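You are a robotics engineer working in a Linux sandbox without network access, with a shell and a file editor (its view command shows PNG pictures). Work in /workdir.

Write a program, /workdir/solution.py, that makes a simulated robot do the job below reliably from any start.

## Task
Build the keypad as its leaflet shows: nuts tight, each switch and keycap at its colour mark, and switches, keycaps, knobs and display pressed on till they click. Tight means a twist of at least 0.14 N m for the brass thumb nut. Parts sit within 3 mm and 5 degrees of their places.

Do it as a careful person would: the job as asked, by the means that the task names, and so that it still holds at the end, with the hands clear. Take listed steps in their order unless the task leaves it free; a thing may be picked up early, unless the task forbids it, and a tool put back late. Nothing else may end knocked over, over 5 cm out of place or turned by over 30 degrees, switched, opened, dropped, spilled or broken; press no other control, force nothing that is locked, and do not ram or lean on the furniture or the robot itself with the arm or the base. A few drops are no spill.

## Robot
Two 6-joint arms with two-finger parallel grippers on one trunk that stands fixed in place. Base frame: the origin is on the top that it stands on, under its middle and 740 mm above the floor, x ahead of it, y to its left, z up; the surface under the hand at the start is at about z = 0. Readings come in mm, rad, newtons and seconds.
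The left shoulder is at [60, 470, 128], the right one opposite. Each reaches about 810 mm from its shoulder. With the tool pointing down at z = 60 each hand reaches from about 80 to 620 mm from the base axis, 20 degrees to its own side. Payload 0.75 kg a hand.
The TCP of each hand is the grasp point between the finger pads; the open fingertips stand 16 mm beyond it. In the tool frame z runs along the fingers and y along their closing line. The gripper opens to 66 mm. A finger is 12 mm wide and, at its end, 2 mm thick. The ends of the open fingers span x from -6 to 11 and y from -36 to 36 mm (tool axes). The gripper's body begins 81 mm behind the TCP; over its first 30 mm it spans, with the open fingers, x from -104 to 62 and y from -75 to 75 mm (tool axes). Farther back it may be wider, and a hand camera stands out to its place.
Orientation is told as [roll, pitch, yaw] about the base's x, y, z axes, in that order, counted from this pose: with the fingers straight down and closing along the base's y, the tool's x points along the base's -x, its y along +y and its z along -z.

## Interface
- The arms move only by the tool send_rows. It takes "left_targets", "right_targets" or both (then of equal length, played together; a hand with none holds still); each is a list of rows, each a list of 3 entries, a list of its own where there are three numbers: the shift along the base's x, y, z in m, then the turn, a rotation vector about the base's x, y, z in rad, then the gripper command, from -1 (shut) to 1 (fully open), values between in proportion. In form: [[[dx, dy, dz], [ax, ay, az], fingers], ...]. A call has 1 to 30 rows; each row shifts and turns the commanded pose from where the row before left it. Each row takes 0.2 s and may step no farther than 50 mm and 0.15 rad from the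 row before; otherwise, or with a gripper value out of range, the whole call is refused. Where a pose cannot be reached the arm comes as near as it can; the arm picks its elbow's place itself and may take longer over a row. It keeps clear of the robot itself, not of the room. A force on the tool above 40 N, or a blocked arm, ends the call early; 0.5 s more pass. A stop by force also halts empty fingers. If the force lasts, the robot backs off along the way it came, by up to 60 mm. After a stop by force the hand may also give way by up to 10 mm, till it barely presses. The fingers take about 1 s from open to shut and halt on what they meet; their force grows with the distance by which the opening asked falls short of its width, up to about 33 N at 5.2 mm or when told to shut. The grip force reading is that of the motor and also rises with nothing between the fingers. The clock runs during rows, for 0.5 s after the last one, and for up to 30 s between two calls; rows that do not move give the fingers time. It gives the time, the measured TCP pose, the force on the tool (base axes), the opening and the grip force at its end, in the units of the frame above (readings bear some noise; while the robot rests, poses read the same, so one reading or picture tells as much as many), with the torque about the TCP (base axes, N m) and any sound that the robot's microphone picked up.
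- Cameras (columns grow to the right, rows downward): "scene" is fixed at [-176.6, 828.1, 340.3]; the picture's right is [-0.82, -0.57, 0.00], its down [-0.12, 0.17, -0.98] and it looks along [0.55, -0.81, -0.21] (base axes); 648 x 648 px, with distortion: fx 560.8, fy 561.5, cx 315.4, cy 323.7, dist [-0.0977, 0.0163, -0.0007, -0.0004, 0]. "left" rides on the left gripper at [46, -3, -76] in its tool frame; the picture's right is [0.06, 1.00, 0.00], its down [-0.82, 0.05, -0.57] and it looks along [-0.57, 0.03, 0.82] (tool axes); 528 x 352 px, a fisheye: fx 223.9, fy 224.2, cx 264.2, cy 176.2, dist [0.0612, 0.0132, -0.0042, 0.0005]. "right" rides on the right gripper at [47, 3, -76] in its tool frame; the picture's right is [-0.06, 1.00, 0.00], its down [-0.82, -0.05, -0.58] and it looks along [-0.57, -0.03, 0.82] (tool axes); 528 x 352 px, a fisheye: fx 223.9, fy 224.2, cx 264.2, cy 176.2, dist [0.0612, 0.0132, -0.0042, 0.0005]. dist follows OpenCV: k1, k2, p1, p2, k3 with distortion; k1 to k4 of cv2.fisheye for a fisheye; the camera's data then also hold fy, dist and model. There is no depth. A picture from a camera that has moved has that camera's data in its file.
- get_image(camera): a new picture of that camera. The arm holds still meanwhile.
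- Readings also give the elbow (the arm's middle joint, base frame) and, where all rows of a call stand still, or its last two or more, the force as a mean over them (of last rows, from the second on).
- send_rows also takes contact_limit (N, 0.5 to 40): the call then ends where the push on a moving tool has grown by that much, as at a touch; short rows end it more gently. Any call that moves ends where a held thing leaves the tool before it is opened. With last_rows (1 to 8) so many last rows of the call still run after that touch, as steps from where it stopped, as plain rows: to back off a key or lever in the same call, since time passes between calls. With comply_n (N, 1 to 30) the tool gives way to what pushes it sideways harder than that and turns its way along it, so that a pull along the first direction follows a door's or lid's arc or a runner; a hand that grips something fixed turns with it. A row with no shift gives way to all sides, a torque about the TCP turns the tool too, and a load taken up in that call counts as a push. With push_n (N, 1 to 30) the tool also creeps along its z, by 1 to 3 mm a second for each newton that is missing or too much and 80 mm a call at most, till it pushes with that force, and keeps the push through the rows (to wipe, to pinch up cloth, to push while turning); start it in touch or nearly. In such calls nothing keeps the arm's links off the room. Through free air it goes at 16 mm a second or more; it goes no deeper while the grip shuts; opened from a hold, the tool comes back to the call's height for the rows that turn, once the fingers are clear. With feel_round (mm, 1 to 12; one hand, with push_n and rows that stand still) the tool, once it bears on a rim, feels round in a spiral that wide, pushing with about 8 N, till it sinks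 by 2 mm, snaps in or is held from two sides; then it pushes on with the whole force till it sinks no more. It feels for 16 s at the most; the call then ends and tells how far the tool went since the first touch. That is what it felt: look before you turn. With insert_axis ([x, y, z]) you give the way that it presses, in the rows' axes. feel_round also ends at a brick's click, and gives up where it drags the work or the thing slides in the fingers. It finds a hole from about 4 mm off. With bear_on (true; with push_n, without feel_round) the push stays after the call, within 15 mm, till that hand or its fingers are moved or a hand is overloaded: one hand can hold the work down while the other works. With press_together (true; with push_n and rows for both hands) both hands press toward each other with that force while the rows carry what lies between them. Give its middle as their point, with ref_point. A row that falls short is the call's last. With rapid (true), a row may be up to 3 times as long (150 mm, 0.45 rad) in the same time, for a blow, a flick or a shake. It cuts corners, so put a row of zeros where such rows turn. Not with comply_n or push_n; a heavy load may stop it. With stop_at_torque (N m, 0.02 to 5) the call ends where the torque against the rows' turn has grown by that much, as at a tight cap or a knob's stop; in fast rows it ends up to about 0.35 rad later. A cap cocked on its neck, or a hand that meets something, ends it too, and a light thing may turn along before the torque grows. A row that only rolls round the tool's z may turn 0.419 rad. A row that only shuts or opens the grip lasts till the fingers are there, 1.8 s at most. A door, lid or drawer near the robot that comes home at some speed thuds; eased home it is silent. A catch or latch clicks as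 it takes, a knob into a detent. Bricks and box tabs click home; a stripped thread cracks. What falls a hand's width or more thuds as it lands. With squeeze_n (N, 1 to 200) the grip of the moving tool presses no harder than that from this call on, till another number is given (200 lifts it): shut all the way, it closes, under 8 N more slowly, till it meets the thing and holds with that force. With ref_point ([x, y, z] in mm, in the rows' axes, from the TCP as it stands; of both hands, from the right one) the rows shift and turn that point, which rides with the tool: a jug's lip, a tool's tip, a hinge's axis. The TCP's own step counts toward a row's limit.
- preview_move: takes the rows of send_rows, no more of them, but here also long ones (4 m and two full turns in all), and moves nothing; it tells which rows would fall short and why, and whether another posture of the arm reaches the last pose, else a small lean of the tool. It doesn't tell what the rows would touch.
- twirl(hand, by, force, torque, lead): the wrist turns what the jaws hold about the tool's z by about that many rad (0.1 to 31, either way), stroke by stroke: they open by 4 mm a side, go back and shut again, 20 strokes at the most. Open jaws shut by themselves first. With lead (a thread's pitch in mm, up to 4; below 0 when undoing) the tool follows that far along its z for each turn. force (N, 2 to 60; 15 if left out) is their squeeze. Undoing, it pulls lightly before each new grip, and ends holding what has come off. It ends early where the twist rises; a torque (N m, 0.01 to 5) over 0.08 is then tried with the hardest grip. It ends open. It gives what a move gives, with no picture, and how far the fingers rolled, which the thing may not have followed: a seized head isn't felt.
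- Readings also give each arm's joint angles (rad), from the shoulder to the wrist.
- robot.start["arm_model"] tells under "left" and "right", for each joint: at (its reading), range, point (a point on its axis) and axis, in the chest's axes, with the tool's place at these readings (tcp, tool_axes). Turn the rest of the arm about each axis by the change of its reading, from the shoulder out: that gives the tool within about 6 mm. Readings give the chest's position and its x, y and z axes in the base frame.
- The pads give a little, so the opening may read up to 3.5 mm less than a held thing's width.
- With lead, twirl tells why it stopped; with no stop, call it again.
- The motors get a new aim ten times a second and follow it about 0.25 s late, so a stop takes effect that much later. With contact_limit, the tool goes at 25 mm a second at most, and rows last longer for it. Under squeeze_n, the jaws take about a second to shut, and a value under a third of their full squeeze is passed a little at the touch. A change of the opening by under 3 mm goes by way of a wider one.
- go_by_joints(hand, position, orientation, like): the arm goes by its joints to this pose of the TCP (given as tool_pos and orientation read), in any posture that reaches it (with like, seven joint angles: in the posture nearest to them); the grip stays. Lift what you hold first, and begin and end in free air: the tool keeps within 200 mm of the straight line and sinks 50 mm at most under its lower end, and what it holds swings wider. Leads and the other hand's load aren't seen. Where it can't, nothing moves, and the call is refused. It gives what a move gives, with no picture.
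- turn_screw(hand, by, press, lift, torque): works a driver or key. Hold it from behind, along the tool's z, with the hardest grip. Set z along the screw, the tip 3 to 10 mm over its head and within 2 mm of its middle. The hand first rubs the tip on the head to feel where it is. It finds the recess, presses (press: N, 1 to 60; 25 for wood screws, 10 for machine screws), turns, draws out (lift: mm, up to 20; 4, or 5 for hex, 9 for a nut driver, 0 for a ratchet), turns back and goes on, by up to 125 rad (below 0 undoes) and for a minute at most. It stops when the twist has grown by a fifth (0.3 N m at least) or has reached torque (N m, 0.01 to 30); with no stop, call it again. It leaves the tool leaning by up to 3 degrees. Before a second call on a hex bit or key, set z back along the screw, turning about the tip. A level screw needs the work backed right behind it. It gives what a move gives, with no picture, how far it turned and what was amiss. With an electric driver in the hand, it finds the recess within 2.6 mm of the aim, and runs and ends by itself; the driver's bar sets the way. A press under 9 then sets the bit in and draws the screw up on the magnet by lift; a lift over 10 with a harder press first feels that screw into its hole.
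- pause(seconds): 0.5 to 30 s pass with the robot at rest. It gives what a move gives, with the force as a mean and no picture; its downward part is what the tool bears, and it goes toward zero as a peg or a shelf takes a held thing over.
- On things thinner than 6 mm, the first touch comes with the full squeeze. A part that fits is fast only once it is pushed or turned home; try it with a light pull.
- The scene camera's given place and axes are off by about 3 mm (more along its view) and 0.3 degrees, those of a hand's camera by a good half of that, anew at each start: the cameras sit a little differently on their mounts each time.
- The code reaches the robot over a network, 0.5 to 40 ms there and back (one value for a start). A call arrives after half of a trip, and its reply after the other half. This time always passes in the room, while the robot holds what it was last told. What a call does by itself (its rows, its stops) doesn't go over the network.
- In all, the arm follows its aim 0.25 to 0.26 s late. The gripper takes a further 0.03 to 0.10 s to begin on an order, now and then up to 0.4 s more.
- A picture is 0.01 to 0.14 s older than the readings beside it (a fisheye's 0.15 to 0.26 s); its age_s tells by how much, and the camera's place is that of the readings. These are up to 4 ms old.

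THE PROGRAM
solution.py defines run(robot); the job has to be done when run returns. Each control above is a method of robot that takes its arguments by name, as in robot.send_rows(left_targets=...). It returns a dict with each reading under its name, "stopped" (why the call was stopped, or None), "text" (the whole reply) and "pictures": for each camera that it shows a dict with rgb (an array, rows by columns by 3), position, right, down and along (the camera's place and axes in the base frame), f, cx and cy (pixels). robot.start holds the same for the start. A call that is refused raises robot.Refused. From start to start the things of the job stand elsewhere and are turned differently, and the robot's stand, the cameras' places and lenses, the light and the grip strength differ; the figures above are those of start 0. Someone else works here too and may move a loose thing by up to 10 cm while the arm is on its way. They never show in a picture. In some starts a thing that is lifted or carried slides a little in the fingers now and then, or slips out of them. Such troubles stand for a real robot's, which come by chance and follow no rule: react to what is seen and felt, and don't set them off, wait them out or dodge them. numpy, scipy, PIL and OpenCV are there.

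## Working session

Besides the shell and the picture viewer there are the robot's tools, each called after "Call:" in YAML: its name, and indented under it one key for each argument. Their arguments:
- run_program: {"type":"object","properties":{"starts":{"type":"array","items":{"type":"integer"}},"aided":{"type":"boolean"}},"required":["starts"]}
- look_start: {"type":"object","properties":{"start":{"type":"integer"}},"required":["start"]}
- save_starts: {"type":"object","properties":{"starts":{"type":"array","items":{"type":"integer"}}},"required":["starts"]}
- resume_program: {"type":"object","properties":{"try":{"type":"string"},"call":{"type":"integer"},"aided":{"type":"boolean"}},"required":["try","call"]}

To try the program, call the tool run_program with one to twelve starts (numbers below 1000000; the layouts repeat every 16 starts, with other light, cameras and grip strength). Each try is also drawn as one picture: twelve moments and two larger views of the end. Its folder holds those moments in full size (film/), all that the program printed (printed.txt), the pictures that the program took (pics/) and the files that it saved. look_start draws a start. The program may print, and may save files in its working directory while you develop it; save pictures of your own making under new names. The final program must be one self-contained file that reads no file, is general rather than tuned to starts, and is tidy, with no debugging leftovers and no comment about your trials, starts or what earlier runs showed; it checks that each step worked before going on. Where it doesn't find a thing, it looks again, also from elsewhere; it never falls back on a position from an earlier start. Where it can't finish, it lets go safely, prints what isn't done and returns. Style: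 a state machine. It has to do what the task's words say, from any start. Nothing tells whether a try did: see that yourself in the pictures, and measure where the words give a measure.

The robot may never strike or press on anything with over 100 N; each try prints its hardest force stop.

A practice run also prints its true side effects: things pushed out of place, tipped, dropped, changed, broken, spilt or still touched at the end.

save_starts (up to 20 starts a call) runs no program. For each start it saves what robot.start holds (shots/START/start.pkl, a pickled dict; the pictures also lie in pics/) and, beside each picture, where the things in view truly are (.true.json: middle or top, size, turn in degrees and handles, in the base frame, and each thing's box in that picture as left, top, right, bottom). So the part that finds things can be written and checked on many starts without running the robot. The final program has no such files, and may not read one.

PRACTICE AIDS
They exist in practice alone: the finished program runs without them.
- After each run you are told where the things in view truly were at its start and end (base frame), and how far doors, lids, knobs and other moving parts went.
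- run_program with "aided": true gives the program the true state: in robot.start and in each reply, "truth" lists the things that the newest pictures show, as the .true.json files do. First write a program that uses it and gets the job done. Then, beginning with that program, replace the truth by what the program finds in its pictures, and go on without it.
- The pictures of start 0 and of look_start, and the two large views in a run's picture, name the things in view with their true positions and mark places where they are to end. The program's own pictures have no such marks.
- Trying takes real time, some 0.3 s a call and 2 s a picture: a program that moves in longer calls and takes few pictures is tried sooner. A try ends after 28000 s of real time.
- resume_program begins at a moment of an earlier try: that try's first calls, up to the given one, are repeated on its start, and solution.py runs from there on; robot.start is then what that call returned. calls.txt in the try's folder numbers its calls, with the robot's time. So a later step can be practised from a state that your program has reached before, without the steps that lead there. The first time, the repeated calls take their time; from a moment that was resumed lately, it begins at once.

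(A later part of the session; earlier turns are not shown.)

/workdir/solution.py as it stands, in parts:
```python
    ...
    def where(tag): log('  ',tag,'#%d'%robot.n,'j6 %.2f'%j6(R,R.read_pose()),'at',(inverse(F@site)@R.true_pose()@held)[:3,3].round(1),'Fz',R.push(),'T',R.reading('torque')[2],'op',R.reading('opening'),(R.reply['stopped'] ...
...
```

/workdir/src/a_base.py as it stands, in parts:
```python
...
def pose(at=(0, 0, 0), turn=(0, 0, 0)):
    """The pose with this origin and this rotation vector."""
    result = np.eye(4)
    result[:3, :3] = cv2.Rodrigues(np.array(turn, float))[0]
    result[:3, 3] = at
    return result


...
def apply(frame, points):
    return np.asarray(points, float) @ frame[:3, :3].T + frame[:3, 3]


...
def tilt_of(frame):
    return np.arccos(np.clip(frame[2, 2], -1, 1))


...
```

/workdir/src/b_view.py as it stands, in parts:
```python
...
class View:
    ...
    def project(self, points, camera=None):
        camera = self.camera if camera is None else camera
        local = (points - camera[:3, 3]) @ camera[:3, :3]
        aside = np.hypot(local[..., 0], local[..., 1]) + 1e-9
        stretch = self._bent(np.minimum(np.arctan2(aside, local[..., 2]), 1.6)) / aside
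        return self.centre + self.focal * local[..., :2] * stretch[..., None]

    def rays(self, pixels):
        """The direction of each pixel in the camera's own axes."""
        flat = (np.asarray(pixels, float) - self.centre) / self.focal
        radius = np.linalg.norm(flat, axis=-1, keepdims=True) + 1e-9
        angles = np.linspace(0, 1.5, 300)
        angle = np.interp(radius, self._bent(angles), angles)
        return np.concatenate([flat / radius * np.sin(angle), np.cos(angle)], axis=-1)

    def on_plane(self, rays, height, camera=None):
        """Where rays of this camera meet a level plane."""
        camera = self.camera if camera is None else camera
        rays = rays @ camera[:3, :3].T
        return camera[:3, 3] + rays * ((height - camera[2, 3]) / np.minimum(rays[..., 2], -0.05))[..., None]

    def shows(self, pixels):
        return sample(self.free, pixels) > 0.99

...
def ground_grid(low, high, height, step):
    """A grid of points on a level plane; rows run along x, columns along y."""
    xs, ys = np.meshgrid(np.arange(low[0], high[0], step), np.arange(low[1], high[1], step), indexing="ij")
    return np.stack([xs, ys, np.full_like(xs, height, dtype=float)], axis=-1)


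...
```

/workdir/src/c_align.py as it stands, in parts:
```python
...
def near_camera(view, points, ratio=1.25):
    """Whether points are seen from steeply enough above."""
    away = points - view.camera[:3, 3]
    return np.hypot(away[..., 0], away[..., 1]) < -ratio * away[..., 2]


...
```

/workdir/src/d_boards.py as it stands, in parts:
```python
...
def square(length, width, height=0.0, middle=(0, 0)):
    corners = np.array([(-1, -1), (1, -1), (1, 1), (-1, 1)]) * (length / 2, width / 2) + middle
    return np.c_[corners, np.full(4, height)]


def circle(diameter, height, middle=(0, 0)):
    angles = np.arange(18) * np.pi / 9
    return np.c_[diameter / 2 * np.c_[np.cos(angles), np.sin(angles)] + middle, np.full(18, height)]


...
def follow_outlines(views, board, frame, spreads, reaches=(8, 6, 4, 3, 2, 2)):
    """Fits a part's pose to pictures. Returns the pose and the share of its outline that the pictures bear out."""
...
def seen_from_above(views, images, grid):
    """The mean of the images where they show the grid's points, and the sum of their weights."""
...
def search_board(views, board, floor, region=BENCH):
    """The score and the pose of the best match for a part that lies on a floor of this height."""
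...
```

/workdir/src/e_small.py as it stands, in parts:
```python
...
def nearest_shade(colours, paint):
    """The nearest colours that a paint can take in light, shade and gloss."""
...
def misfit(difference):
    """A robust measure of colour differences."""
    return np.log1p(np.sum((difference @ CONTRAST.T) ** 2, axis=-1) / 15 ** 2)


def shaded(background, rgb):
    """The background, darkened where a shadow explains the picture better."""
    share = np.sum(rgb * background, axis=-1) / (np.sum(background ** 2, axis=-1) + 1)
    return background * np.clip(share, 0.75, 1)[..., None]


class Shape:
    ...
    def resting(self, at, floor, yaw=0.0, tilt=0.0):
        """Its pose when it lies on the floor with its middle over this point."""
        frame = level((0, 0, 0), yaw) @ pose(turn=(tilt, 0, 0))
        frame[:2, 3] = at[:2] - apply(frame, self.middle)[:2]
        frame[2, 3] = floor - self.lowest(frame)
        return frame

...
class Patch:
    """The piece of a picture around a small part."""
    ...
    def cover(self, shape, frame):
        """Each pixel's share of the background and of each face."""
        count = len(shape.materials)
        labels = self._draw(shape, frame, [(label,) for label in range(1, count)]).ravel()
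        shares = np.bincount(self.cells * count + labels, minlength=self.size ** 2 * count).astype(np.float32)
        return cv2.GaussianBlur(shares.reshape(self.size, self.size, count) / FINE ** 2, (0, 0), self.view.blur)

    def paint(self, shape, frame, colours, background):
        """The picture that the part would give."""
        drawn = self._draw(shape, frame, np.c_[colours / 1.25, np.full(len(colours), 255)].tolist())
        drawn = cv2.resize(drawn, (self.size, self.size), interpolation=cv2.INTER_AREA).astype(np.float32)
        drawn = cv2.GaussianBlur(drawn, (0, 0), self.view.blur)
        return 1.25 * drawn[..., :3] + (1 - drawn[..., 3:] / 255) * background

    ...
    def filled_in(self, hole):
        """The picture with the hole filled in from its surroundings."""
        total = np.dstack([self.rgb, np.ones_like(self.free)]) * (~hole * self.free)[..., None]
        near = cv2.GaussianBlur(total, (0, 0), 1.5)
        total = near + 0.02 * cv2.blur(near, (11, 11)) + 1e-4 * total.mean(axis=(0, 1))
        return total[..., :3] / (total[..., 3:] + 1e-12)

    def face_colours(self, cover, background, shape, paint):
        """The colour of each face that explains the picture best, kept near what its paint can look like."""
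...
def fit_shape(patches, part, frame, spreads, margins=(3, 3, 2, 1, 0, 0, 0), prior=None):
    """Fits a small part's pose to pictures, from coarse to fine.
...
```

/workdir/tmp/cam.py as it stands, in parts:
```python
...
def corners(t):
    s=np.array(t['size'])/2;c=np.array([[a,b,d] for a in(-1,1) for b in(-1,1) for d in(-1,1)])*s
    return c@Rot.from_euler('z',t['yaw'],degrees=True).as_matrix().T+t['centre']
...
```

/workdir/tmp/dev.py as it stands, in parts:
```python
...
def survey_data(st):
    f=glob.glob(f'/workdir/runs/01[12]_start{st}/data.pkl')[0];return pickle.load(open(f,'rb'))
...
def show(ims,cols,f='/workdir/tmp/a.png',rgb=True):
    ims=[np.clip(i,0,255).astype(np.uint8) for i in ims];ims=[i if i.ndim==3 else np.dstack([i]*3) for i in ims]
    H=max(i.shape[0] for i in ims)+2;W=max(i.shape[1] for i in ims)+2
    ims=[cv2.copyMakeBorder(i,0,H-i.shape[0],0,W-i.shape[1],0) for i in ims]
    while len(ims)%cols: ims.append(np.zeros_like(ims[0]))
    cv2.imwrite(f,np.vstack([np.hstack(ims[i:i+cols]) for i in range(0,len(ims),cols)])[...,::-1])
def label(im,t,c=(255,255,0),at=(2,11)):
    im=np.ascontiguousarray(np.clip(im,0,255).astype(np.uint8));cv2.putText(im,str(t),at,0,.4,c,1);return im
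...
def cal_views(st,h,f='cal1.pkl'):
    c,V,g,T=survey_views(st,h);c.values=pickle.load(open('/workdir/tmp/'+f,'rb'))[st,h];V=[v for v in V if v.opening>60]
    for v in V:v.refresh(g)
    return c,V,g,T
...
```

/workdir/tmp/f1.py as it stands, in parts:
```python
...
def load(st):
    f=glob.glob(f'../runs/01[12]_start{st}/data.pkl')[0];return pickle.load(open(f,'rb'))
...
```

View /workdir/tmp/a.png

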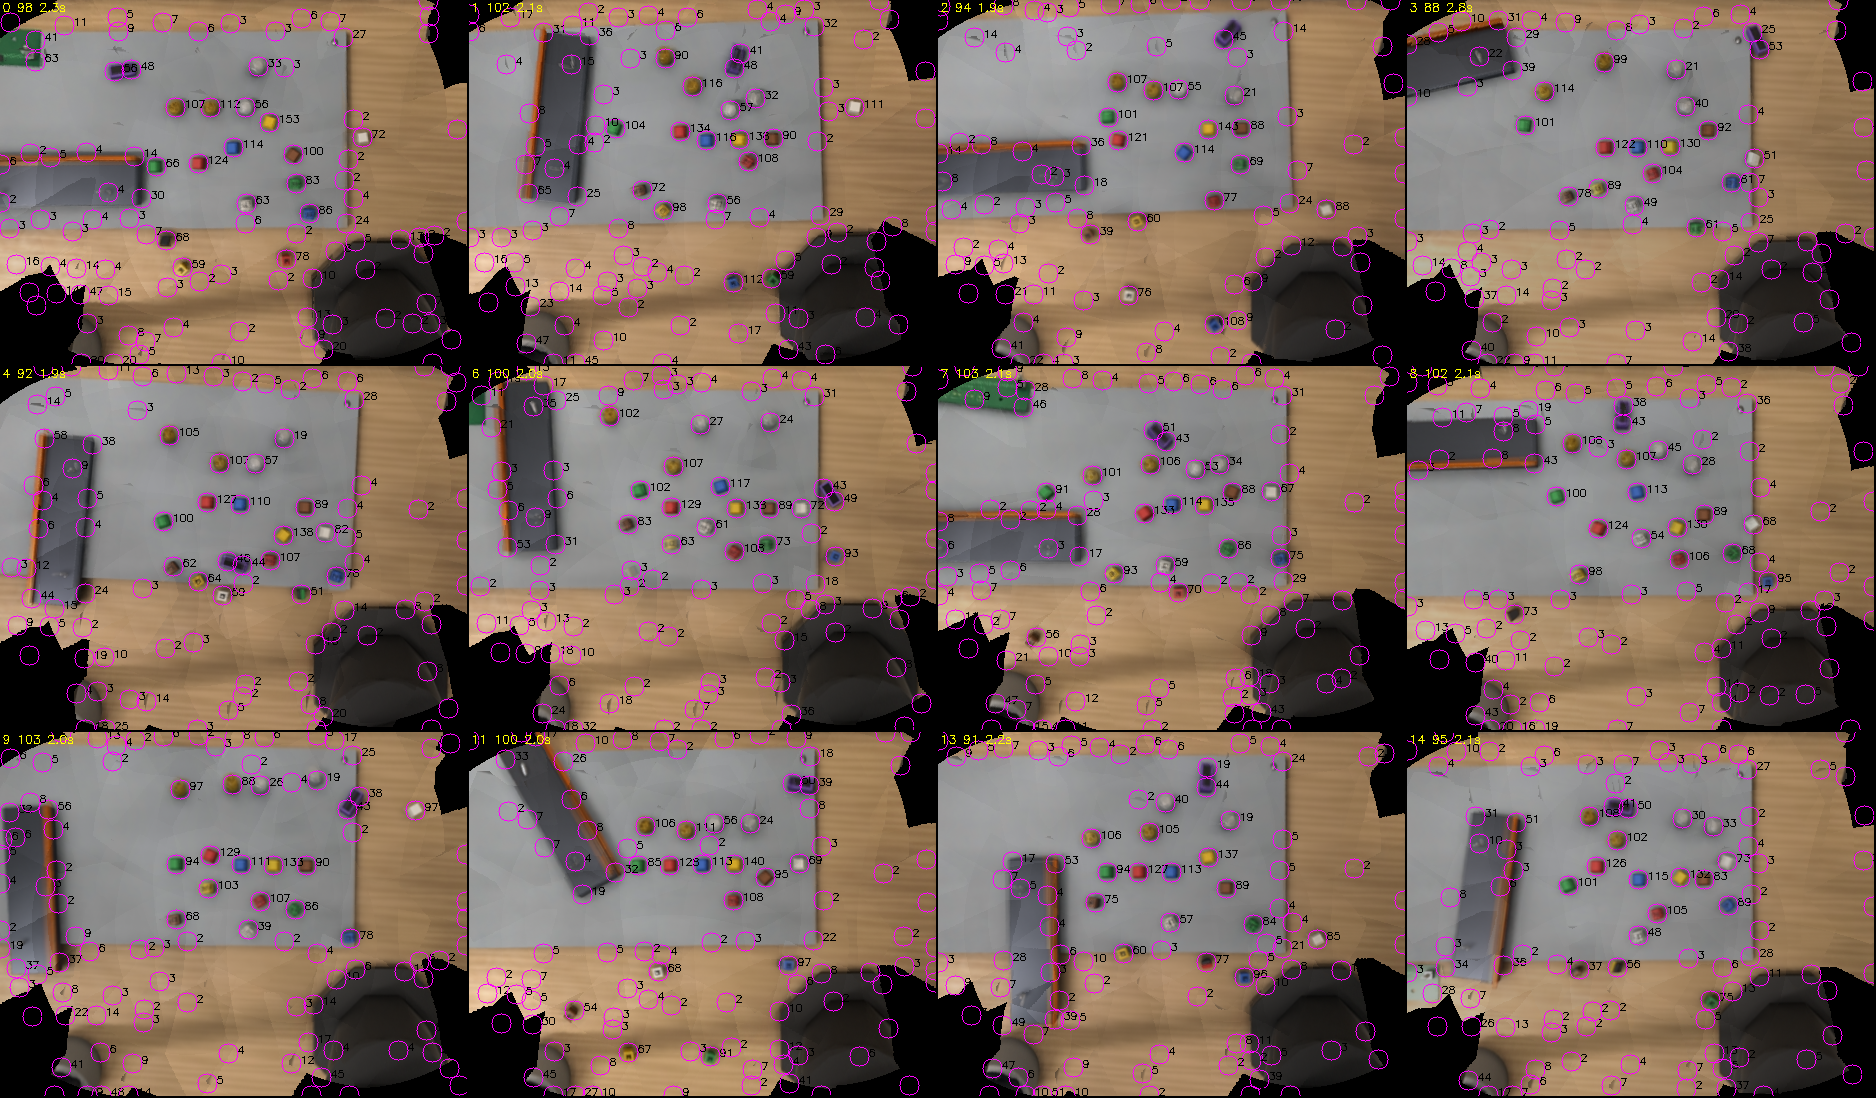

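```bash
cd /workdir; cat > src/f_find.py <<'E'


# ---------------------------------------------------------------- finding the small parts

# Each part is (kind, paint), in the leaflet's order.
PARTS = ([("nut", "brass")] * 2 + [(kind, colour) for kind in ("switch", "cap") for colour in COLOURS]
         + [("display", "purple")] + [("knob", "grey")] * 2)
# The feet of the robot's pole and arms, as middle and radius.
FEET = [((0, 0), 65), ((60, -470), 100), ((60, 470), 100)]


def find_mat(views):
    """The corners of the grey mat."""
    grid = ground_grid((60, -520), (510, 520), MAT_TOP, 4.0)
    rgb, weights = seen_from_above(views, [view.rgb for view in views], grid)
    grey = (np.ptp(rgb, axis=2) < 0.2 * rgb.max(axis=2)) & (rgb.max(axis=2) > 90) & (weights > 0)
    grey = cv2.morphologyEx(grey.astype(np.uint8), cv2.MORPH_OPEN, np.ones((9, 9), np.uint8))
    _, labels, stats, _ = cv2.connectedComponentsWithStats(grey)
    large = (grey > 0) & (stats[labels, cv2.CC_STAT_AREA] > 1000)
    return cv2.boxPoints(cv2.minAreaRect(grid[large][:, :2].astype(np.float32)))


def inside(corners, point):
    """How far a point lies inside a polygon; below 0 outside."""
    return cv2.pointPolygonTest(np.array(corners[:, :2], np.float32), (float(point[0]), float(point[1])), True)


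def floors_at(mat, at, doubt=8.0):
    """The heights on which a small part may rest here."""
    depth = inside(mat, at)
    return [height for height, possible in ((MAT_TOP, depth > -doubt), (0.0, depth < doubt)) if possible]


def strangeness(view):
    """How much each pixel differs from the ground around it."""
    total = cv2.blur(np.dstack([view.rgb, np.ones_like(view.free)]) * view.free[..., None], (41, 41))
    filled = np.where(view.free[..., None] > 0, view.rgb, total[..., :3] / (total[..., 3:] + 1e-6))
    width = int(55 * view.focal[0] / view.camera[2, 3]) | 1
    ground = cv2.medianBlur(np.clip(filled * 0.8, 0, 255).astype(np.uint8), min(width, 151)) / np.float32(0.8)
    return misfit(view.rgb - shaded(ground, view.rgb)).astype(np.float32)


def blobs(views, region):
    """The places where something small and round stands out from the ground, the clearest first."""
    cell, width = 1.5, 8 / 1.5
    grid = ground_grid(region[0], region[1], 12, cell)
    image = cv2.GaussianBlur(seen_from_above(views, [strangeness(view) for view in views], grid)[0], (0, 0), width)
    xx, yy, xy = (cv2.Sobel(image, cv2.CV_32F, *order) / 4 for order in ((2, 0), (0, 2), (1, 1)))
    roundness = (-(xx + yy) / 2 - np.hypot((xx - yy) / 2, xy)) * width ** 2
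    peaks = (roundness == cv2.dilate(roundness, np.ones((21, 21), np.uint8))) & (roundness > 0.1)
    return [at for at in grid[peaks][np.argsort(-roundness[peaks])]
            if all(np.linalg.norm(at[:2] - middle) > radius for middle, radius in FEET)]


def clear_views(views, at, count):
    """The nearest views that show all of a small part here."""
    ring = at + circle(26, 0)
    usable = [view for view in views if near_camera(view, at, 1.3) and view.shows(view.project(ring)).mean() > 0.85]
    return sorted(usable, key=lambda view: np.linalg.norm(view.camera[:3, 3] - at))[:count]


class Spot:
    """A place that may hold a small part, as a few pictures show it."""

    def __init__(self, views, at, radius=15.0):
        self.at = at
        self.patches = [Patch(view, at, radius + 7) for view in views]
        self.discs, self.grounds = [], []
        for patch in self.patches:
            rows, columns = np.indices(patch.free.shape) - patch.size // 2
            disc = np.hypot(rows, columns) < radius * patch.scale
            self.discs.append(disc & (patch.free > 0))
            self.grounds.append(shaded(patch.filled_in(disc), patch.rgb))
        self.unexplained = [misfit(patch.rgb - ground) for patch, ground in zip(self.patches, self.grounds)]
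        self.strength = self._total(self.unexplained) + 1e-6

    def _total(self, misfits):
        return np.mean([values[disc].sum() / patch.scale ** 2
                        for values, disc, patch in zip(misfits, self.discs, self.patches)])

    def _gains(self, paint):
        """For each pixel: how much better than the ground this paint, or black, explains it."""
        return [np.maximum(rest - np.minimum(*(misfit(p.rgb - nearest_shade(p.rgb, name)) for name in (paint, "black"))), 0)
                for p, rest in zip(self.patches, self.unexplained)]

    def paint_share(self, paint):
        """How much of what stands out here could be a part of this paint."""
        return self._total(self._gains(paint)) / self.strength

    def middle_of(self, paint):
        """The middle of what could be a part of this paint."""
        patch, weights = self.patches[0], self._gains(paint)[0] * self.discs[0] + 1e-9
        pixel = patch.corner + [np.average(index, weights=weights) for index in np.indices(weights.shape)[::-1]]
        return patch.view.on_plane(patch.view.rays(pixel), self.at[2])

    def share(self, part, frame):
        """How much of what stands out here the part explains in this pose."""
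        shape, misfits = SHAPES[part[0]], []
        for patch, ground in zip(self.patches, self.grounds):
            colours = patch.face_colours(patch.cover(shape, frame), ground, shape, part[1])
            misfits.append(misfit(patch.rgb - patch.paint(shape, frame, colours, ground)))
        return 1 - self._total(misfits) / self.strength

    def fit(self, part, floor, tilt=0.0):
        """The share and the pose of the best way in which the part may rest here at about this tilt."""
        shape = SHAPES[part[0]]
        period = 2 * np.pi if tilt % np.pi else shape.period
        seeds = [shape.resting(self.at, floor, yaw, tilt) for yaw in np.arange(0, period + 1e-6, np.pi / 6)]
        frame = max(seeds[:-1] or seeds, key=lambda seed: self.share(part, seed))
        frame = fit_shape(self.patches, part, frame, (5, 5, 0, 0, 0, 0.5 * bool(period)), (4, 2, 1, 0))
        return self.share(part, frame), frame


class Sighting:
    """Something small that the pictures show, with how well each kind of part fits it."""

    def __init__(self, views, at, mat):
        self.at, self.fits = at, {}
        spot = Spot(views, at)
        self.strength = spot.strength
        self.paints = {paint: spot.paint_share(paint) for paint in PAINTS}
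        floor = floors_at(mat, at, 0)[0] if inside(mat, at) else 0.0
        for part in set(PARTS):
            if self.paints[part[1]] > max(self.paints.values()) - (0.25 if part[0] == "knob" else 0.1):
                if part[0] == "display":
                    wide = Spot(views, Spot(views, at, 28).middle_of(part[1]), 25)
                    self.fits[part] = wide.fit(part, floor)
                else:
                    self.fits[part] = spot.fit(part, floor)

    def rating(self, part):
        """How likely this is the part: by its own fit, and by how far it beats the other parts."""
        if part not in self.fits:
            return -1.0
        share = self.fits[part][0]
        return 2 * share - max([fit[0] for other, fit in self.fits.items() if other != part] + [share - 0.15])


def find_sightings(views, mat, footprints, region=BENCH):
    """The small things that lie outside the footprints of the large ones."""
    places = [at for at in blobs(views, region) if all(inside(ring, at) < -6 for ring in footprints)]
    return [Sighting(clear_views(views, at, 2), at, mat) for at in places if clear_views(views, at, 2)]
E
cat > tmp/u2.py <<'E'
exec(open('/workdir/tmp/dev.py').read())
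LEVEL=[5,5,2,.003,.003,.05]
for st in map(int,sys.argv[1:]):
    c,V,g,T=cal_views(st,'right');t=time.time();mat=find_mat(V)
    sc,F=search_board(V,CASE,8,np.array([(60,-250),(560,250)]));F,q=follow_outlines(V,CASE,F,LEVEL)
    off=F[:2,3]-T['keypad case']['centre'][:2];t1=time.time()
    S=find_sightings(V,mat,[apply(F,square(244,70))],np.array([(-20,-600),(525,10)]));t2=time.time()
    print(st,'n',len(S),'t %.1f %.1f'%(t1-t,t2-t1),'case q %.2f'%q,off)
    out=[]
    for part in dict.fromkeys(PARTS):
        R=sorted(S,key=lambda s:-s.rating(part));k=PARTS.count(part)
        name={'switch':'%s key switch','cap':'%s keycap'}.get(part[0]);tt=T.get(name%part[1]) if name else None
        d=np.linalg.norm(R[0].at[:2]-tt['centre'][:2]) if tt else 0
        bad=d>30 or R[k-1].rating(part)-R[k].rating(part)<.2 or R[k-1].rating(part)<.5
        if bad: out.append('%s %s: '%part+' '.join('%.2f@%d,%d'%(s.rating(part),*s.at[:2]) for s in R[:k+1])+(' WRONG %s'%tt['centre'] if d>30 else '')+(' tilt%d'%tt['tilt'] if tt and tt['tilt'] else ''))
    print('   '+'\n   '.join(out))
E
(python3 tmp/u2.py 0 1 2 3 4 5 6 7 > tmp/o1.txt 2>&1 &  python3 tmp/u2.py 8 9 10 11 12 13 14 15 > tmp/o2.txt 2>&1; wait); cat tmp/o1.txt tmp/o2.txt
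```

```text
0 n 29 t 3.6 27.4 case q 0.73 [-4.35 -7.87]
   nut brass: 0.99@364,-216 0.56@364,-163 0.49@164,-150
   switch yellow: 0.47@364,-163 0.31@341,-304 WRONG [124.0, -172.0, 7.0]
   knob grey: 0.95@364,-268 0.39@164,-150 0.01@319,-444
1 n 30 t 3.4 22.3 case q 0.78 [-0.83 10.89]
   switch brown: 0.69@317,-357 0.48@239,-160 WRONG [237.0, -167.0, 15.0]
   switch white: 0.62@220,-273 0.48@364,-478
   switch yellow: 0.55@209,-192 0.39@437,-195
   display purple: 0.82@422,-298 0.79@445,-307
   knob grey: 0.92@337,-90 0.91@359,-292 0.89@377,-330
2 n 24 t 3.9 18.4 case q 0.82 [-4.29 -1.42]
   switch red: 0.85@224,-315 0.68@314,-171
   switch brown: 0.79@173,-129 0.72@332,-355
   switch green: 0.94@278,-354 0.77@349,-156
   switch yellow: 0.45@401,-169 0.43@193,-199 WRONG [198.0, -198.0, 7.0]
3 n 30 t 4.5 24.8 case q 0.94 [-4.36  5.32]
   switch brown: 0.80@230,-142 0.61@329,-352
   switch white: 0.34@287,-421 0.26@469,-64 WRONG [220.0, -242.0, 15.0]
   cap white: 0.69@469,-64 0.66@287,-421 WRONG [288.0, -424.0, 11.0] tilt40
   display purple: 0.39@476,-418 0.33@451,-429
4 n 27 t 4.2 24.3 case q 0.87 [ 4.   -5.25]
   switch brown: 0.86@224,-160 0.74@313,-358
   switch green: 0.60@292,-145 0.51@182,-352 WRONG [185.0, -349.0, 8.0] tilt96
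   cap brown: 0.93@313,-358 0.92@514,-165
5 n 33 t 4.1 23.9 case q 0.73 [-3.48  1.8 ]
   cap yellow: 0.91@253,-294 0.73@524,-115
   display purple: 0.82@380,-444 0.80@358,-435
   knob grey: 0.91@347,-321 0.80@335,-235 0.61@422,-406
6 n 28 t 4.9 24.0 case q 0.85 [ 6.52 -3.25]
   switch green: 0.92@338,-157 0.79@257,-348 WRONG [253.0, -343.0, 15.0]
   switch yellow: 0.42@257,-204 0.42@515,9
   cap green: 0.58@257,-348 0.40@338,-157 WRONG [332.0, -154.0, 13.0]
   display purple: 0.92@322,-448 0.74@341,-432
   knob grey: 0.89@440,-352 0.51@473,-31 0.42@479,-418
7 n 28 t 4.6 20.0 case q 0.76 [10.15 -2.36]
   nut brass: 0.97@377,-219 0.23@361,-132 0.04@316,-300
   switch brown: 0.30@118,-48 0.26@5,-385
   switch white: 0.51@226,-241 0.42@377,-322
   switch green: 0.77@251,-336 0.69@463,-28
   switch yellow: 0.39@377,-219 0.32@316,-300 WRONG [204.0, -164.0, 15.0]
   display purple: 0.98@428,-223 0.98@412,-243
   knob grey: 0.97@370,-286 0.83@377,-322 0.71@202,-418
8 n 27 t 4.4 24.1 case q 0.88 [-5.75  0.95]
   switch brown: 0.89@152,-61 0.80@302,-346 tilt144
   switch white: 0.59@266,-252 0.48@287,-420
   cap brown: 0.70@302,-346 0.54@44,-364
   display purple: 0.82@466,-225 0.74@437,-223
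   knob grey: 0.91@398,-277 0.84@455,9 0.71@458,-82
9 n 32 t 3.6 26.0 case q 0.88 [11.59 -1.82]
   switch brown: 0.94@244,-165 0.82@325,-360
   switch white: 0.84@229,-273 0.66@407,-523
   knob grey: 0.84@218,-10 0.57@452,-376 0.47@490,-429
10 n 28 t 3.3 21.7 case q 0.78 [-5.84  3.33]
   switch white: 0.73@239,-247 0.61@448,-303
   display purple: 0.37@343,-430 0.19@365,-417
   knob grey: 0.71@481,-258 0.07@463,-412 -0.25@239,-247
11 n 28 t 4.3 23.7 case q 0.81 [-2.77  2.83]
   switch brown: 0.79@307,-345 0.46@-2,-381 WRONG [100.0, -51.0, 7.0]
   switch white: 0.60@166,-184 0.44@488,-412
   switch yellow: 0.35@383,-165 0.33@508,-75 WRONG [39.0, -140.0, 7.0]
   cap yellow: 0.93@326,-298 0.75@508,-75
   display purple: 0.86@448,-385 0.68@445,-411
12 n 30 t 4.2 25.1 case q 0.81 [ 1.37 -3.68]
   switch brown: 0.70@205,-136 0.61@310,-342
   switch yellow: 0.40@520,-15 0.38@397,-153 WRONG [173.0, -176.0, 8.0] tilt75
   cap brown: 0.79@310,-342 0.67@44,-361
   knob grey: 0.76@418,-240 0.45@473,-417 -0.02@338,-445
13 n 27 t 4.0 26.0 case q 0.66 [ 8.25 -0.35]
   nut brass: 1.02@374,-217 0.44@365,-130 0.20@167,-505
   switch red: 0.23@314,-201 0.17@179,-303 WRONG [169.0, -303.0, 8.0] tilt96
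   switch brown: 0.72@269,-136 0.57@4,-382
   switch blue: 0.36@314,-250 0.22@157,-360 WRONG [148.0, -361.0, 7.0]
   display purple: 0.99@442,-303 0.86@472,-304
14 n 27 t 4.4 23.3 case q 0.71 [-5.13  0.95]
   switch brown: 0.75@304,-346 0.41@43,-361 WRONG [168.0, -155.0, 8.0] tilt96
   switch white: 0.88@220,-247 0.68@331,-381
   switch yellow: 0.48@307,-310 0.45@398,-174 WRONG [177.0, -215.0, 7.0] tilt132
   cap white: 0.81@331,-381 0.68@469,-411
   display purple: 1.01@413,-210 0.98@410,-232
15 n 25 t 3.9 18.6 case q 0.92 [18.55 -6.16]
   switch green: 0.98@217,-352 0.78@302,-129
   cap green: 0.62@302,-129 0.52@217,-352
   display purple: 0.99@368,-334 0.98@346,-340
```

```bash
cd /workdir; python3 - <<'E'
exec(open('/workdir/tmp/dev.py').read())
import json
names=set()
for f in glob.glob('shots/*/pics/*.true.json'):
    for t in (lambda d: d if isinstance(d,list) else d.get('things',d))(json.load(open(f))): names.add(t['name'])
print(names)
ims=[]
for st in (5,3,9):
    c,V,g,T=cal_views(st,'right');print(st,find_mat(V).round().tolist())
    for i in (1,2): ims.append(label(V[i].rgb[::-1,::-1],st))
    ims.append(cv2.resize(survey_data(st)['start']['pictures']['scene']['rgb'][130:480,:528],(528,352)))
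show(ims,3)
E
```

```text
{'red key switch', 'brass thumb nut', 'brown key switch', 'yellow key switch', 'blue keycap', 'brown keycap', 'green key switch', 'switch plate', 'red keycap', 'white keycap', 'keypad circuit board', 'keypad case', 'damper frame', 'blue key switch', 'white key switch'}
5 [[109.0, 206.0], [119.0, -417.0], [434.0, -412.0], [424.0, 211.0]]
3 [[176.0, 199.0], [184.0, -419.0], [486.0, -415.0], [478.0, 203.0]]
9 [[164.0, 192.0], [164.0, -432.0], [508.0, -432.0], [508.0, 192.0]]
```

View /workdir/tmp/a.png

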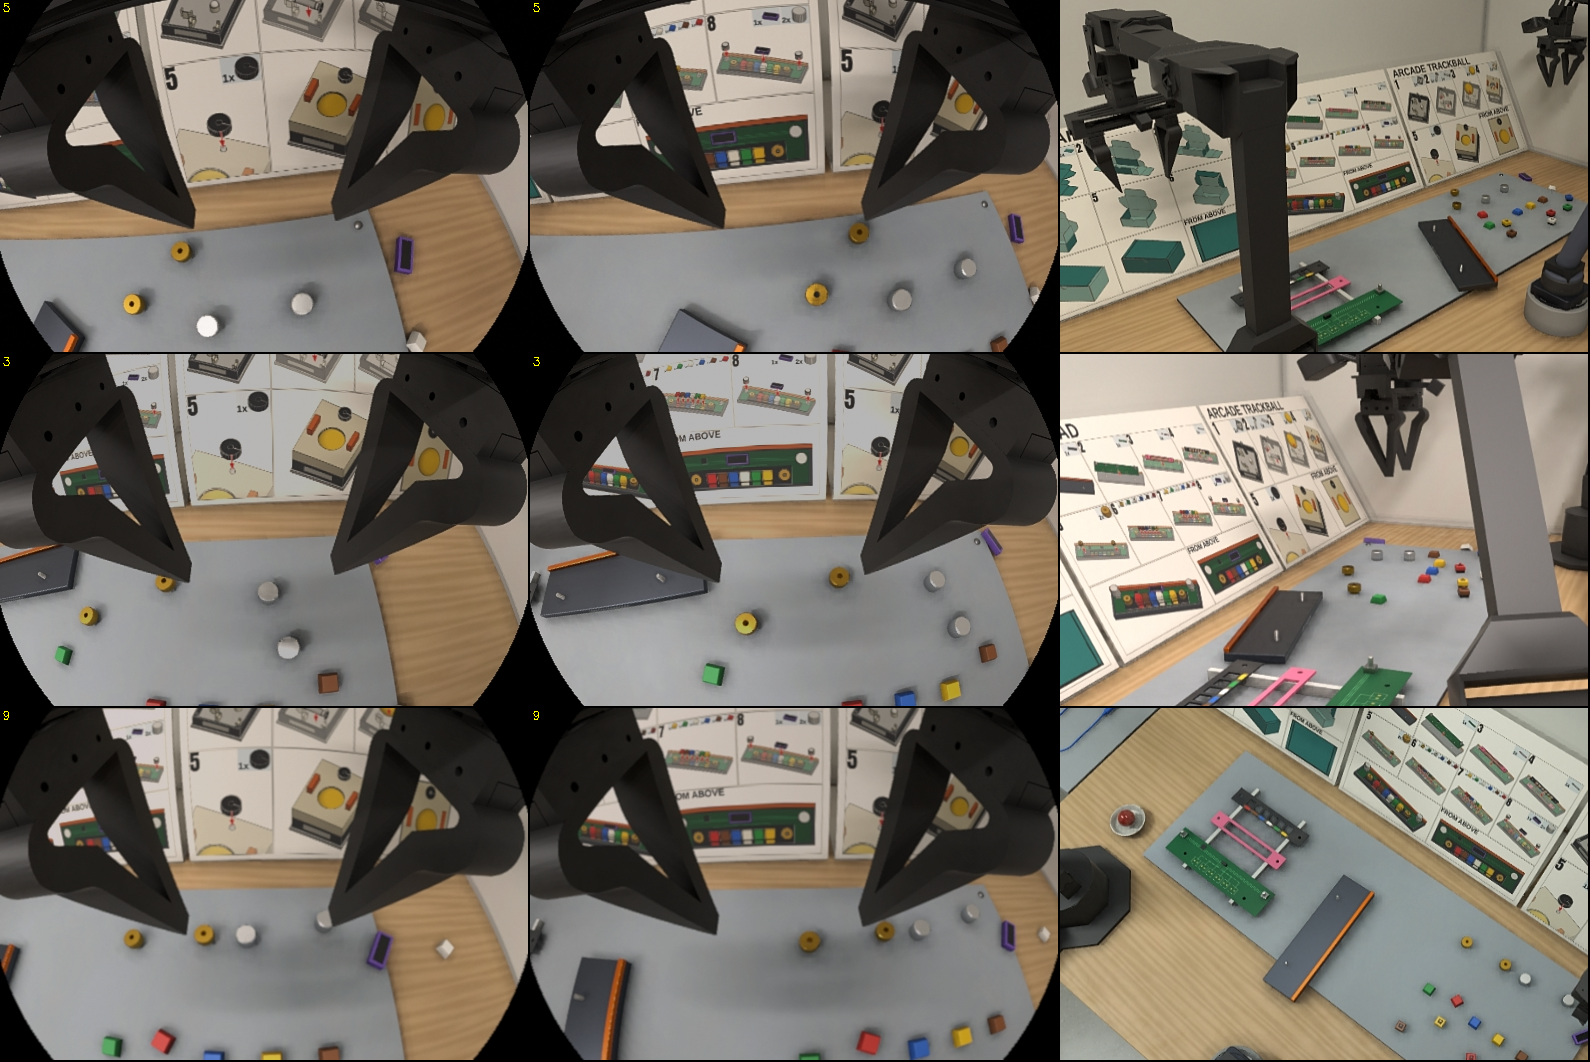

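```bash
cd /workdir; grep -h -i "heard" runs/0*/log.txt | cut -c1-220 | sed 's/#[0-9]*//' | sort | uniq -c | sort -rn | head -12; grep -h -o "stopped[^|]*" runs/0*/log.txt | cut -c1-130 | sed 's/[0-9.]\+/N/g' | sort | uniq -c | sort -rn | head -12; grep -n "press\|def \|bearing" runs/018_start7/solution.py | head -30
```

```text
      2    send_rows {} | right joints allow a turn about the tool's z of: [4.538, -1.396] heard: snap hardest press of base, trunk or arm so far: 41 N stops so far: 2, the hardest at 44 N
      1    send_rows {} | right joints allow a turn about the tool's z of: [4.538, -1.396] heard: pop hardest press of base, trunk or arm so far: 41 N stops so far: 2, the hardest at 44 N
      1    send_rows {'push_n': 15, 'feel_round': 3} | right joints allow a turn about the tool's z of: [1.571, -4.363] the right tool went since the first touch: [0.4, 0.4, -1.0] heard: snap hardest press of base, trunk or 
     21 stopped in row N (right hand): the torque grew by the amount asked; the commanded pose is now the measured one
      9 stopped: the jaws are shut, and hold nothing
      5 stopped: the grip shut on nothing
      5 stopped in row N (right hand): the held thing left the tool; the commanded pose is now the measured one
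      3 stopped: the twist at the wrist rose to the torque asked for
      3 stopped in row N (left hand): the held thing left the tool; the commanded pose is now the measured one
      2 stopped in row N (right hand): the force on the tool passed its limit at N N (the readings are from after the stop); the commande
      2 stopped in row N (right hand): the force on the tool changed by as much as was asked; the commanded pose now lies on the row's lin
      2 stopped in row N (right hand): the arm was blocked (hand on something outside); the commanded pose is now the measured one
      2 stopped in row N (right hand): it sank and bears again, or is held from two sides; the commanded pose is now the measured one
      1 stopped: it turns too hard, or the strokes slip, at about N N m
      1 stopped', 'text', 'time', 'left_tool_pos', 'left_orientation', 'left_contact_force', 'left_torque', 'left_opening', 'left_finger_f
3:def run(robot):
6:    def where(site,held): log('   at',ps(inverse(F@site)@R.true_pose()@held))
35:            snap(R,'pressed');truths(robot,c,'case')
```

```bash
cd /workdir; cat > tmp/u3.py <<'E'
exec(open('/workdir/tmp/dev.py').read())
for st in map(int,sys.argv[1:]):
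    c,V,g,T=cal_views(st,'left');t=time.time();out=[]
    for B,n in ((CIRCUIT,'keypad circuit board'),(DAMPER,'damper frame'),(PLATE,'switch plate')):
        sc,P=search_board(V,B,15,np.array([(0,-100),(560,450)]))
        P,q=follow_outlines(V,B,P,[8,8,10,.15,.03,.05],(12,8,6,4,3,2,2));tt=T[n]
        out.append('%s q%.2f d%s z%.1f(%d) t%.1f'%(n[:8],q,(P[:2,3]-tt['centre'][:2]).round(),P[2,3],tt['foot_top_z'][0],np.degrees(tilt_of(P))))
    print(st,'%.0fs'%(time.time()-t),' | '.join(out),T['keypad circuit board']['centre'],T['keypad circuit board']['yaw'])
E
(python3 tmp/u3.py 0 1 6 7 > tmp/o1.txt 2>&1 &  python3 tmp/u3.py 14 5 8 15 > tmp/o2.txt 2>&1; wait); cat tmp/o1.txt tmp/o2.txt
```

```text
0 12s keypad c q0.87 d[-7. -6.] z7.4(8) t1.8 | damper f q0.92 d[-5. -4.] z20.3(20) t0.4 | switch p q0.74 d[-5. -5.] z20.1(20) t0.5 [464.0, 153.0, 17.0] 87.0
1 11s keypad c q0.67 d[1. 0.] z19.9(20) t0.3 | damper f q0.78 d[ 1. -0.] z20.3(20) t0.2 | switch p q0.64 d[ 2. -0.] z19.9(20) t0.3 [250.0, 273.0, 29.0] -90.0
6 13s keypad c q0.84 d[1. 5.] z7.0(8) t2.3 | damper f q0.85 d[0. 4.] z20.2(20) t0.5 | switch p q0.70 d[1. 4.] z19.5(20) t1.2 [457.0, 195.0, 17.0] -90.0
7 10s keypad c q0.89 d[ 1. 11.] z6.6(0) t11.1 | damper f q0.90 d[-1.  7.] z20.2(20) t0.5 | switch p q0.77 d[-0.  8.] z20.4(20) t0.8 [487.0, 79.0, 17.0] -98.0
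14 15s keypad c q0.57 d[ 0. 21.] z1.2(0) t2.1 | damper f q0.88 d[-2.  7.] z20.6(20) t0.4 | switch p q0.69 d[-1.  8.] z20.2(20) t1.0 [151.0, 175.0, 9.0] -90.0
5 13s keypad c q0.75 d[ 1. -2.] z19.6(20) t0.1 | damper f q0.70 d[ 1. -4.] z19.7(20) t0.3 | switch p q0.50 d[ 3. -5.] z19.7(20) t0.9 [198.0, 290.0, 29.0] -90.0
8 12s keypad c q0.75 d[1. 6.] z16.8(20) t0.2 | damper f q0.71 d[1. 7.] z18.0(20) t0.5 | switch p q0.77 d[2. 8.] z17.5(20) t0.9 [248.0, 290.0, 29.0] -90.0
15 11s keypad c q0.85 d[-5. -3.] z19.2(20) t0.4 | damper f q0.87 d[-5. -4.] z20.0(20) t0.5 | switch p q0.70 d[-5. -4.] z20.3(20) t1.2 [236.0, 290.0, 29.0] -90.0
```

```bash
cd /workdir; grep -h "hold nothing\|shut on nothing\|left the tool" runs/0*/log.txt | cut -c1-260 | sed 's/#[0-9]*//' | sort | uniq -c | sort -rn | head -8; sed -n 1,40p runs/018_start7/solution.py | cut -c1-260; cat tmp/t1[0-9].py | grep -n "align_views" | head
```

```text
      6    twirl {'hand': 'right', 'by': 15, 'force': 15, 'torque': 0.16, 'lead': 0.8} | fingers rolled: 0.0 strokes: 0 stopped: the jaws are shut, and hold nothing
      3    twirl {'hand': 'right', 'by': 6.3, 'force': 15, 'torque': 0.16, 'lead': 0.8} | fingers rolled: 0.0 strokes: 0 stopped: the jaws are shut, and hold nothing
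      2    twirl {'hand': 'right', 'by': 6.3, 'force': 15, 'torque': 0.16, 'lead': 0.8} | fingers rolled: 4.014 strokes: 2 stopped: the grip shut on nothing
      1  twirled t=333.1 true [226.48  27.4   49.37] aim-read [  -4.73   -1.98   -9.71  -68.98  -77.94 2008.04] F [-0.5 -1.6  0.6] op 0.1 19.2 the jaws are shut, and hold nothing
      1  twirled t=331.0 true [226.48  27.5   49.57] aim-read [  -4.73   -2.08   -9.91  -68.89  -79.13 2008.03] F [-0.2 -0.9  0.5] op 0.1 18.7 the jaws are shut, and hold nothing
      1  twirled t=328.9 true [226.58  27.5   49.67] aim-read [  -4.83   -2.08  -10.01  -68.89  -79.13 2008.03] F [-0.8 -1.2 -0.3] op 0.1 19.0 the grip shut on nothing
      1  twirled t=310.1 true [348.42 -68.3   46.12] aim-read [-3.52 -1.5  -5.2  38.92 10.45  4.8 ] F [0.4 0.  0.5] op 0.1 25.8 the jaws are shut, and hold nothing
      1  twirled t=308.0 true [348.32 -68.3   46.73] aim-read [-3.42 -1.5  -5.8  38.92 10.43  5.8 ] F [-0.3  0.   1.2] op 0.1 25.6 the jaws are shut, and hold nothing
exec(open('/workdir/tmp/exp.py').read())
import traceback
def run(robot):
    robot=Spy(robot);L,R=calibrated(robot);st=start_no();T=survey_views(st,'right')[3]
    F=exp_boards(robot,L,exp_case(robot,L));F=exp_stack(R,F);keep(robot,(L,R),F=F)
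    def where(site,held): log('   at',ps(inverse(F@site)@R.true_pose()@held))
    for x,t in zip(STUD_X,[t for n,t in T.items() if 'nut' in n]):
        robot.verbose=False;part=('nut','brass',0)
        held=pick(R,part,np.array(t['centre'][:2])-(4,1),8,0,4,19.6,period=.3,dx=3.5)
        F,site,held=hover(R,part,held,F,pose((x,STUD_Y,STUD_TOP)))
        robot.verbose=True
        for i in range(3):
            R.shift((0,0,-3),3,rest=1);state(R,'down');where(site,held)
        snap(R,'down');truths(robot,'nut','case')
        for i in range(4):
            R.reply=robot.twirl(hand='right',by=6.3 if i<2 else 15,force=15,torque=.16,lead=.8);state(R,'twirled');where(site,held);snap(R,'twirled');truths(robot,'nut','case')
        R.aim=R.read_pose();R.gap=30;R.shift((0,0,40));snap(R,'up');state(R)
    for kind,tip,w,z in (('switch',6.5,15,16.6),('cap',3,17,26.6)):
      for n,c in enumerate(('red','blue','green')):
        try:
            robot.verbose=False;part=(kind,c,0);t=[t for k,t in T.items() if c in k and kind in k][0]
            if t['tilt']>5: continue
            held=pick(R,part,np.array(t['centre'][:2])-(4,1),t['foot_top_z'][0],t['yaw'],tip,w)
            F,site,held=hover(R,part,held,F,pose((KEY_X[c],STUD_Y,z)))
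            robot.verbose=True
            if n==0:
                for i in range(10):
                    R.shift((0,0,-4),2,rest=2);state(R,'down');where(site,held)
                    if 'click' in R.reply['text']: break
            else:
                for i in range(2): R.shift((0,0,-4),2,rest=2);state(R,'down');where(site,held)
                if n==1: R.follow([R.aim]*30,push_n=15)
                else: R.follow([R.aim]*10,push_n=15,feel_round=3)
                state(R,'pushed');where(site,held)
            snap(R,'pressed');truths(robot,c,'case')
            R.aim=R.read_pose();R.set_gap(w+8);R.shift((0,0,40));snap(R,'up');truths(robot,c,'case')
        except Exception: log(traceback.format_exc())
```

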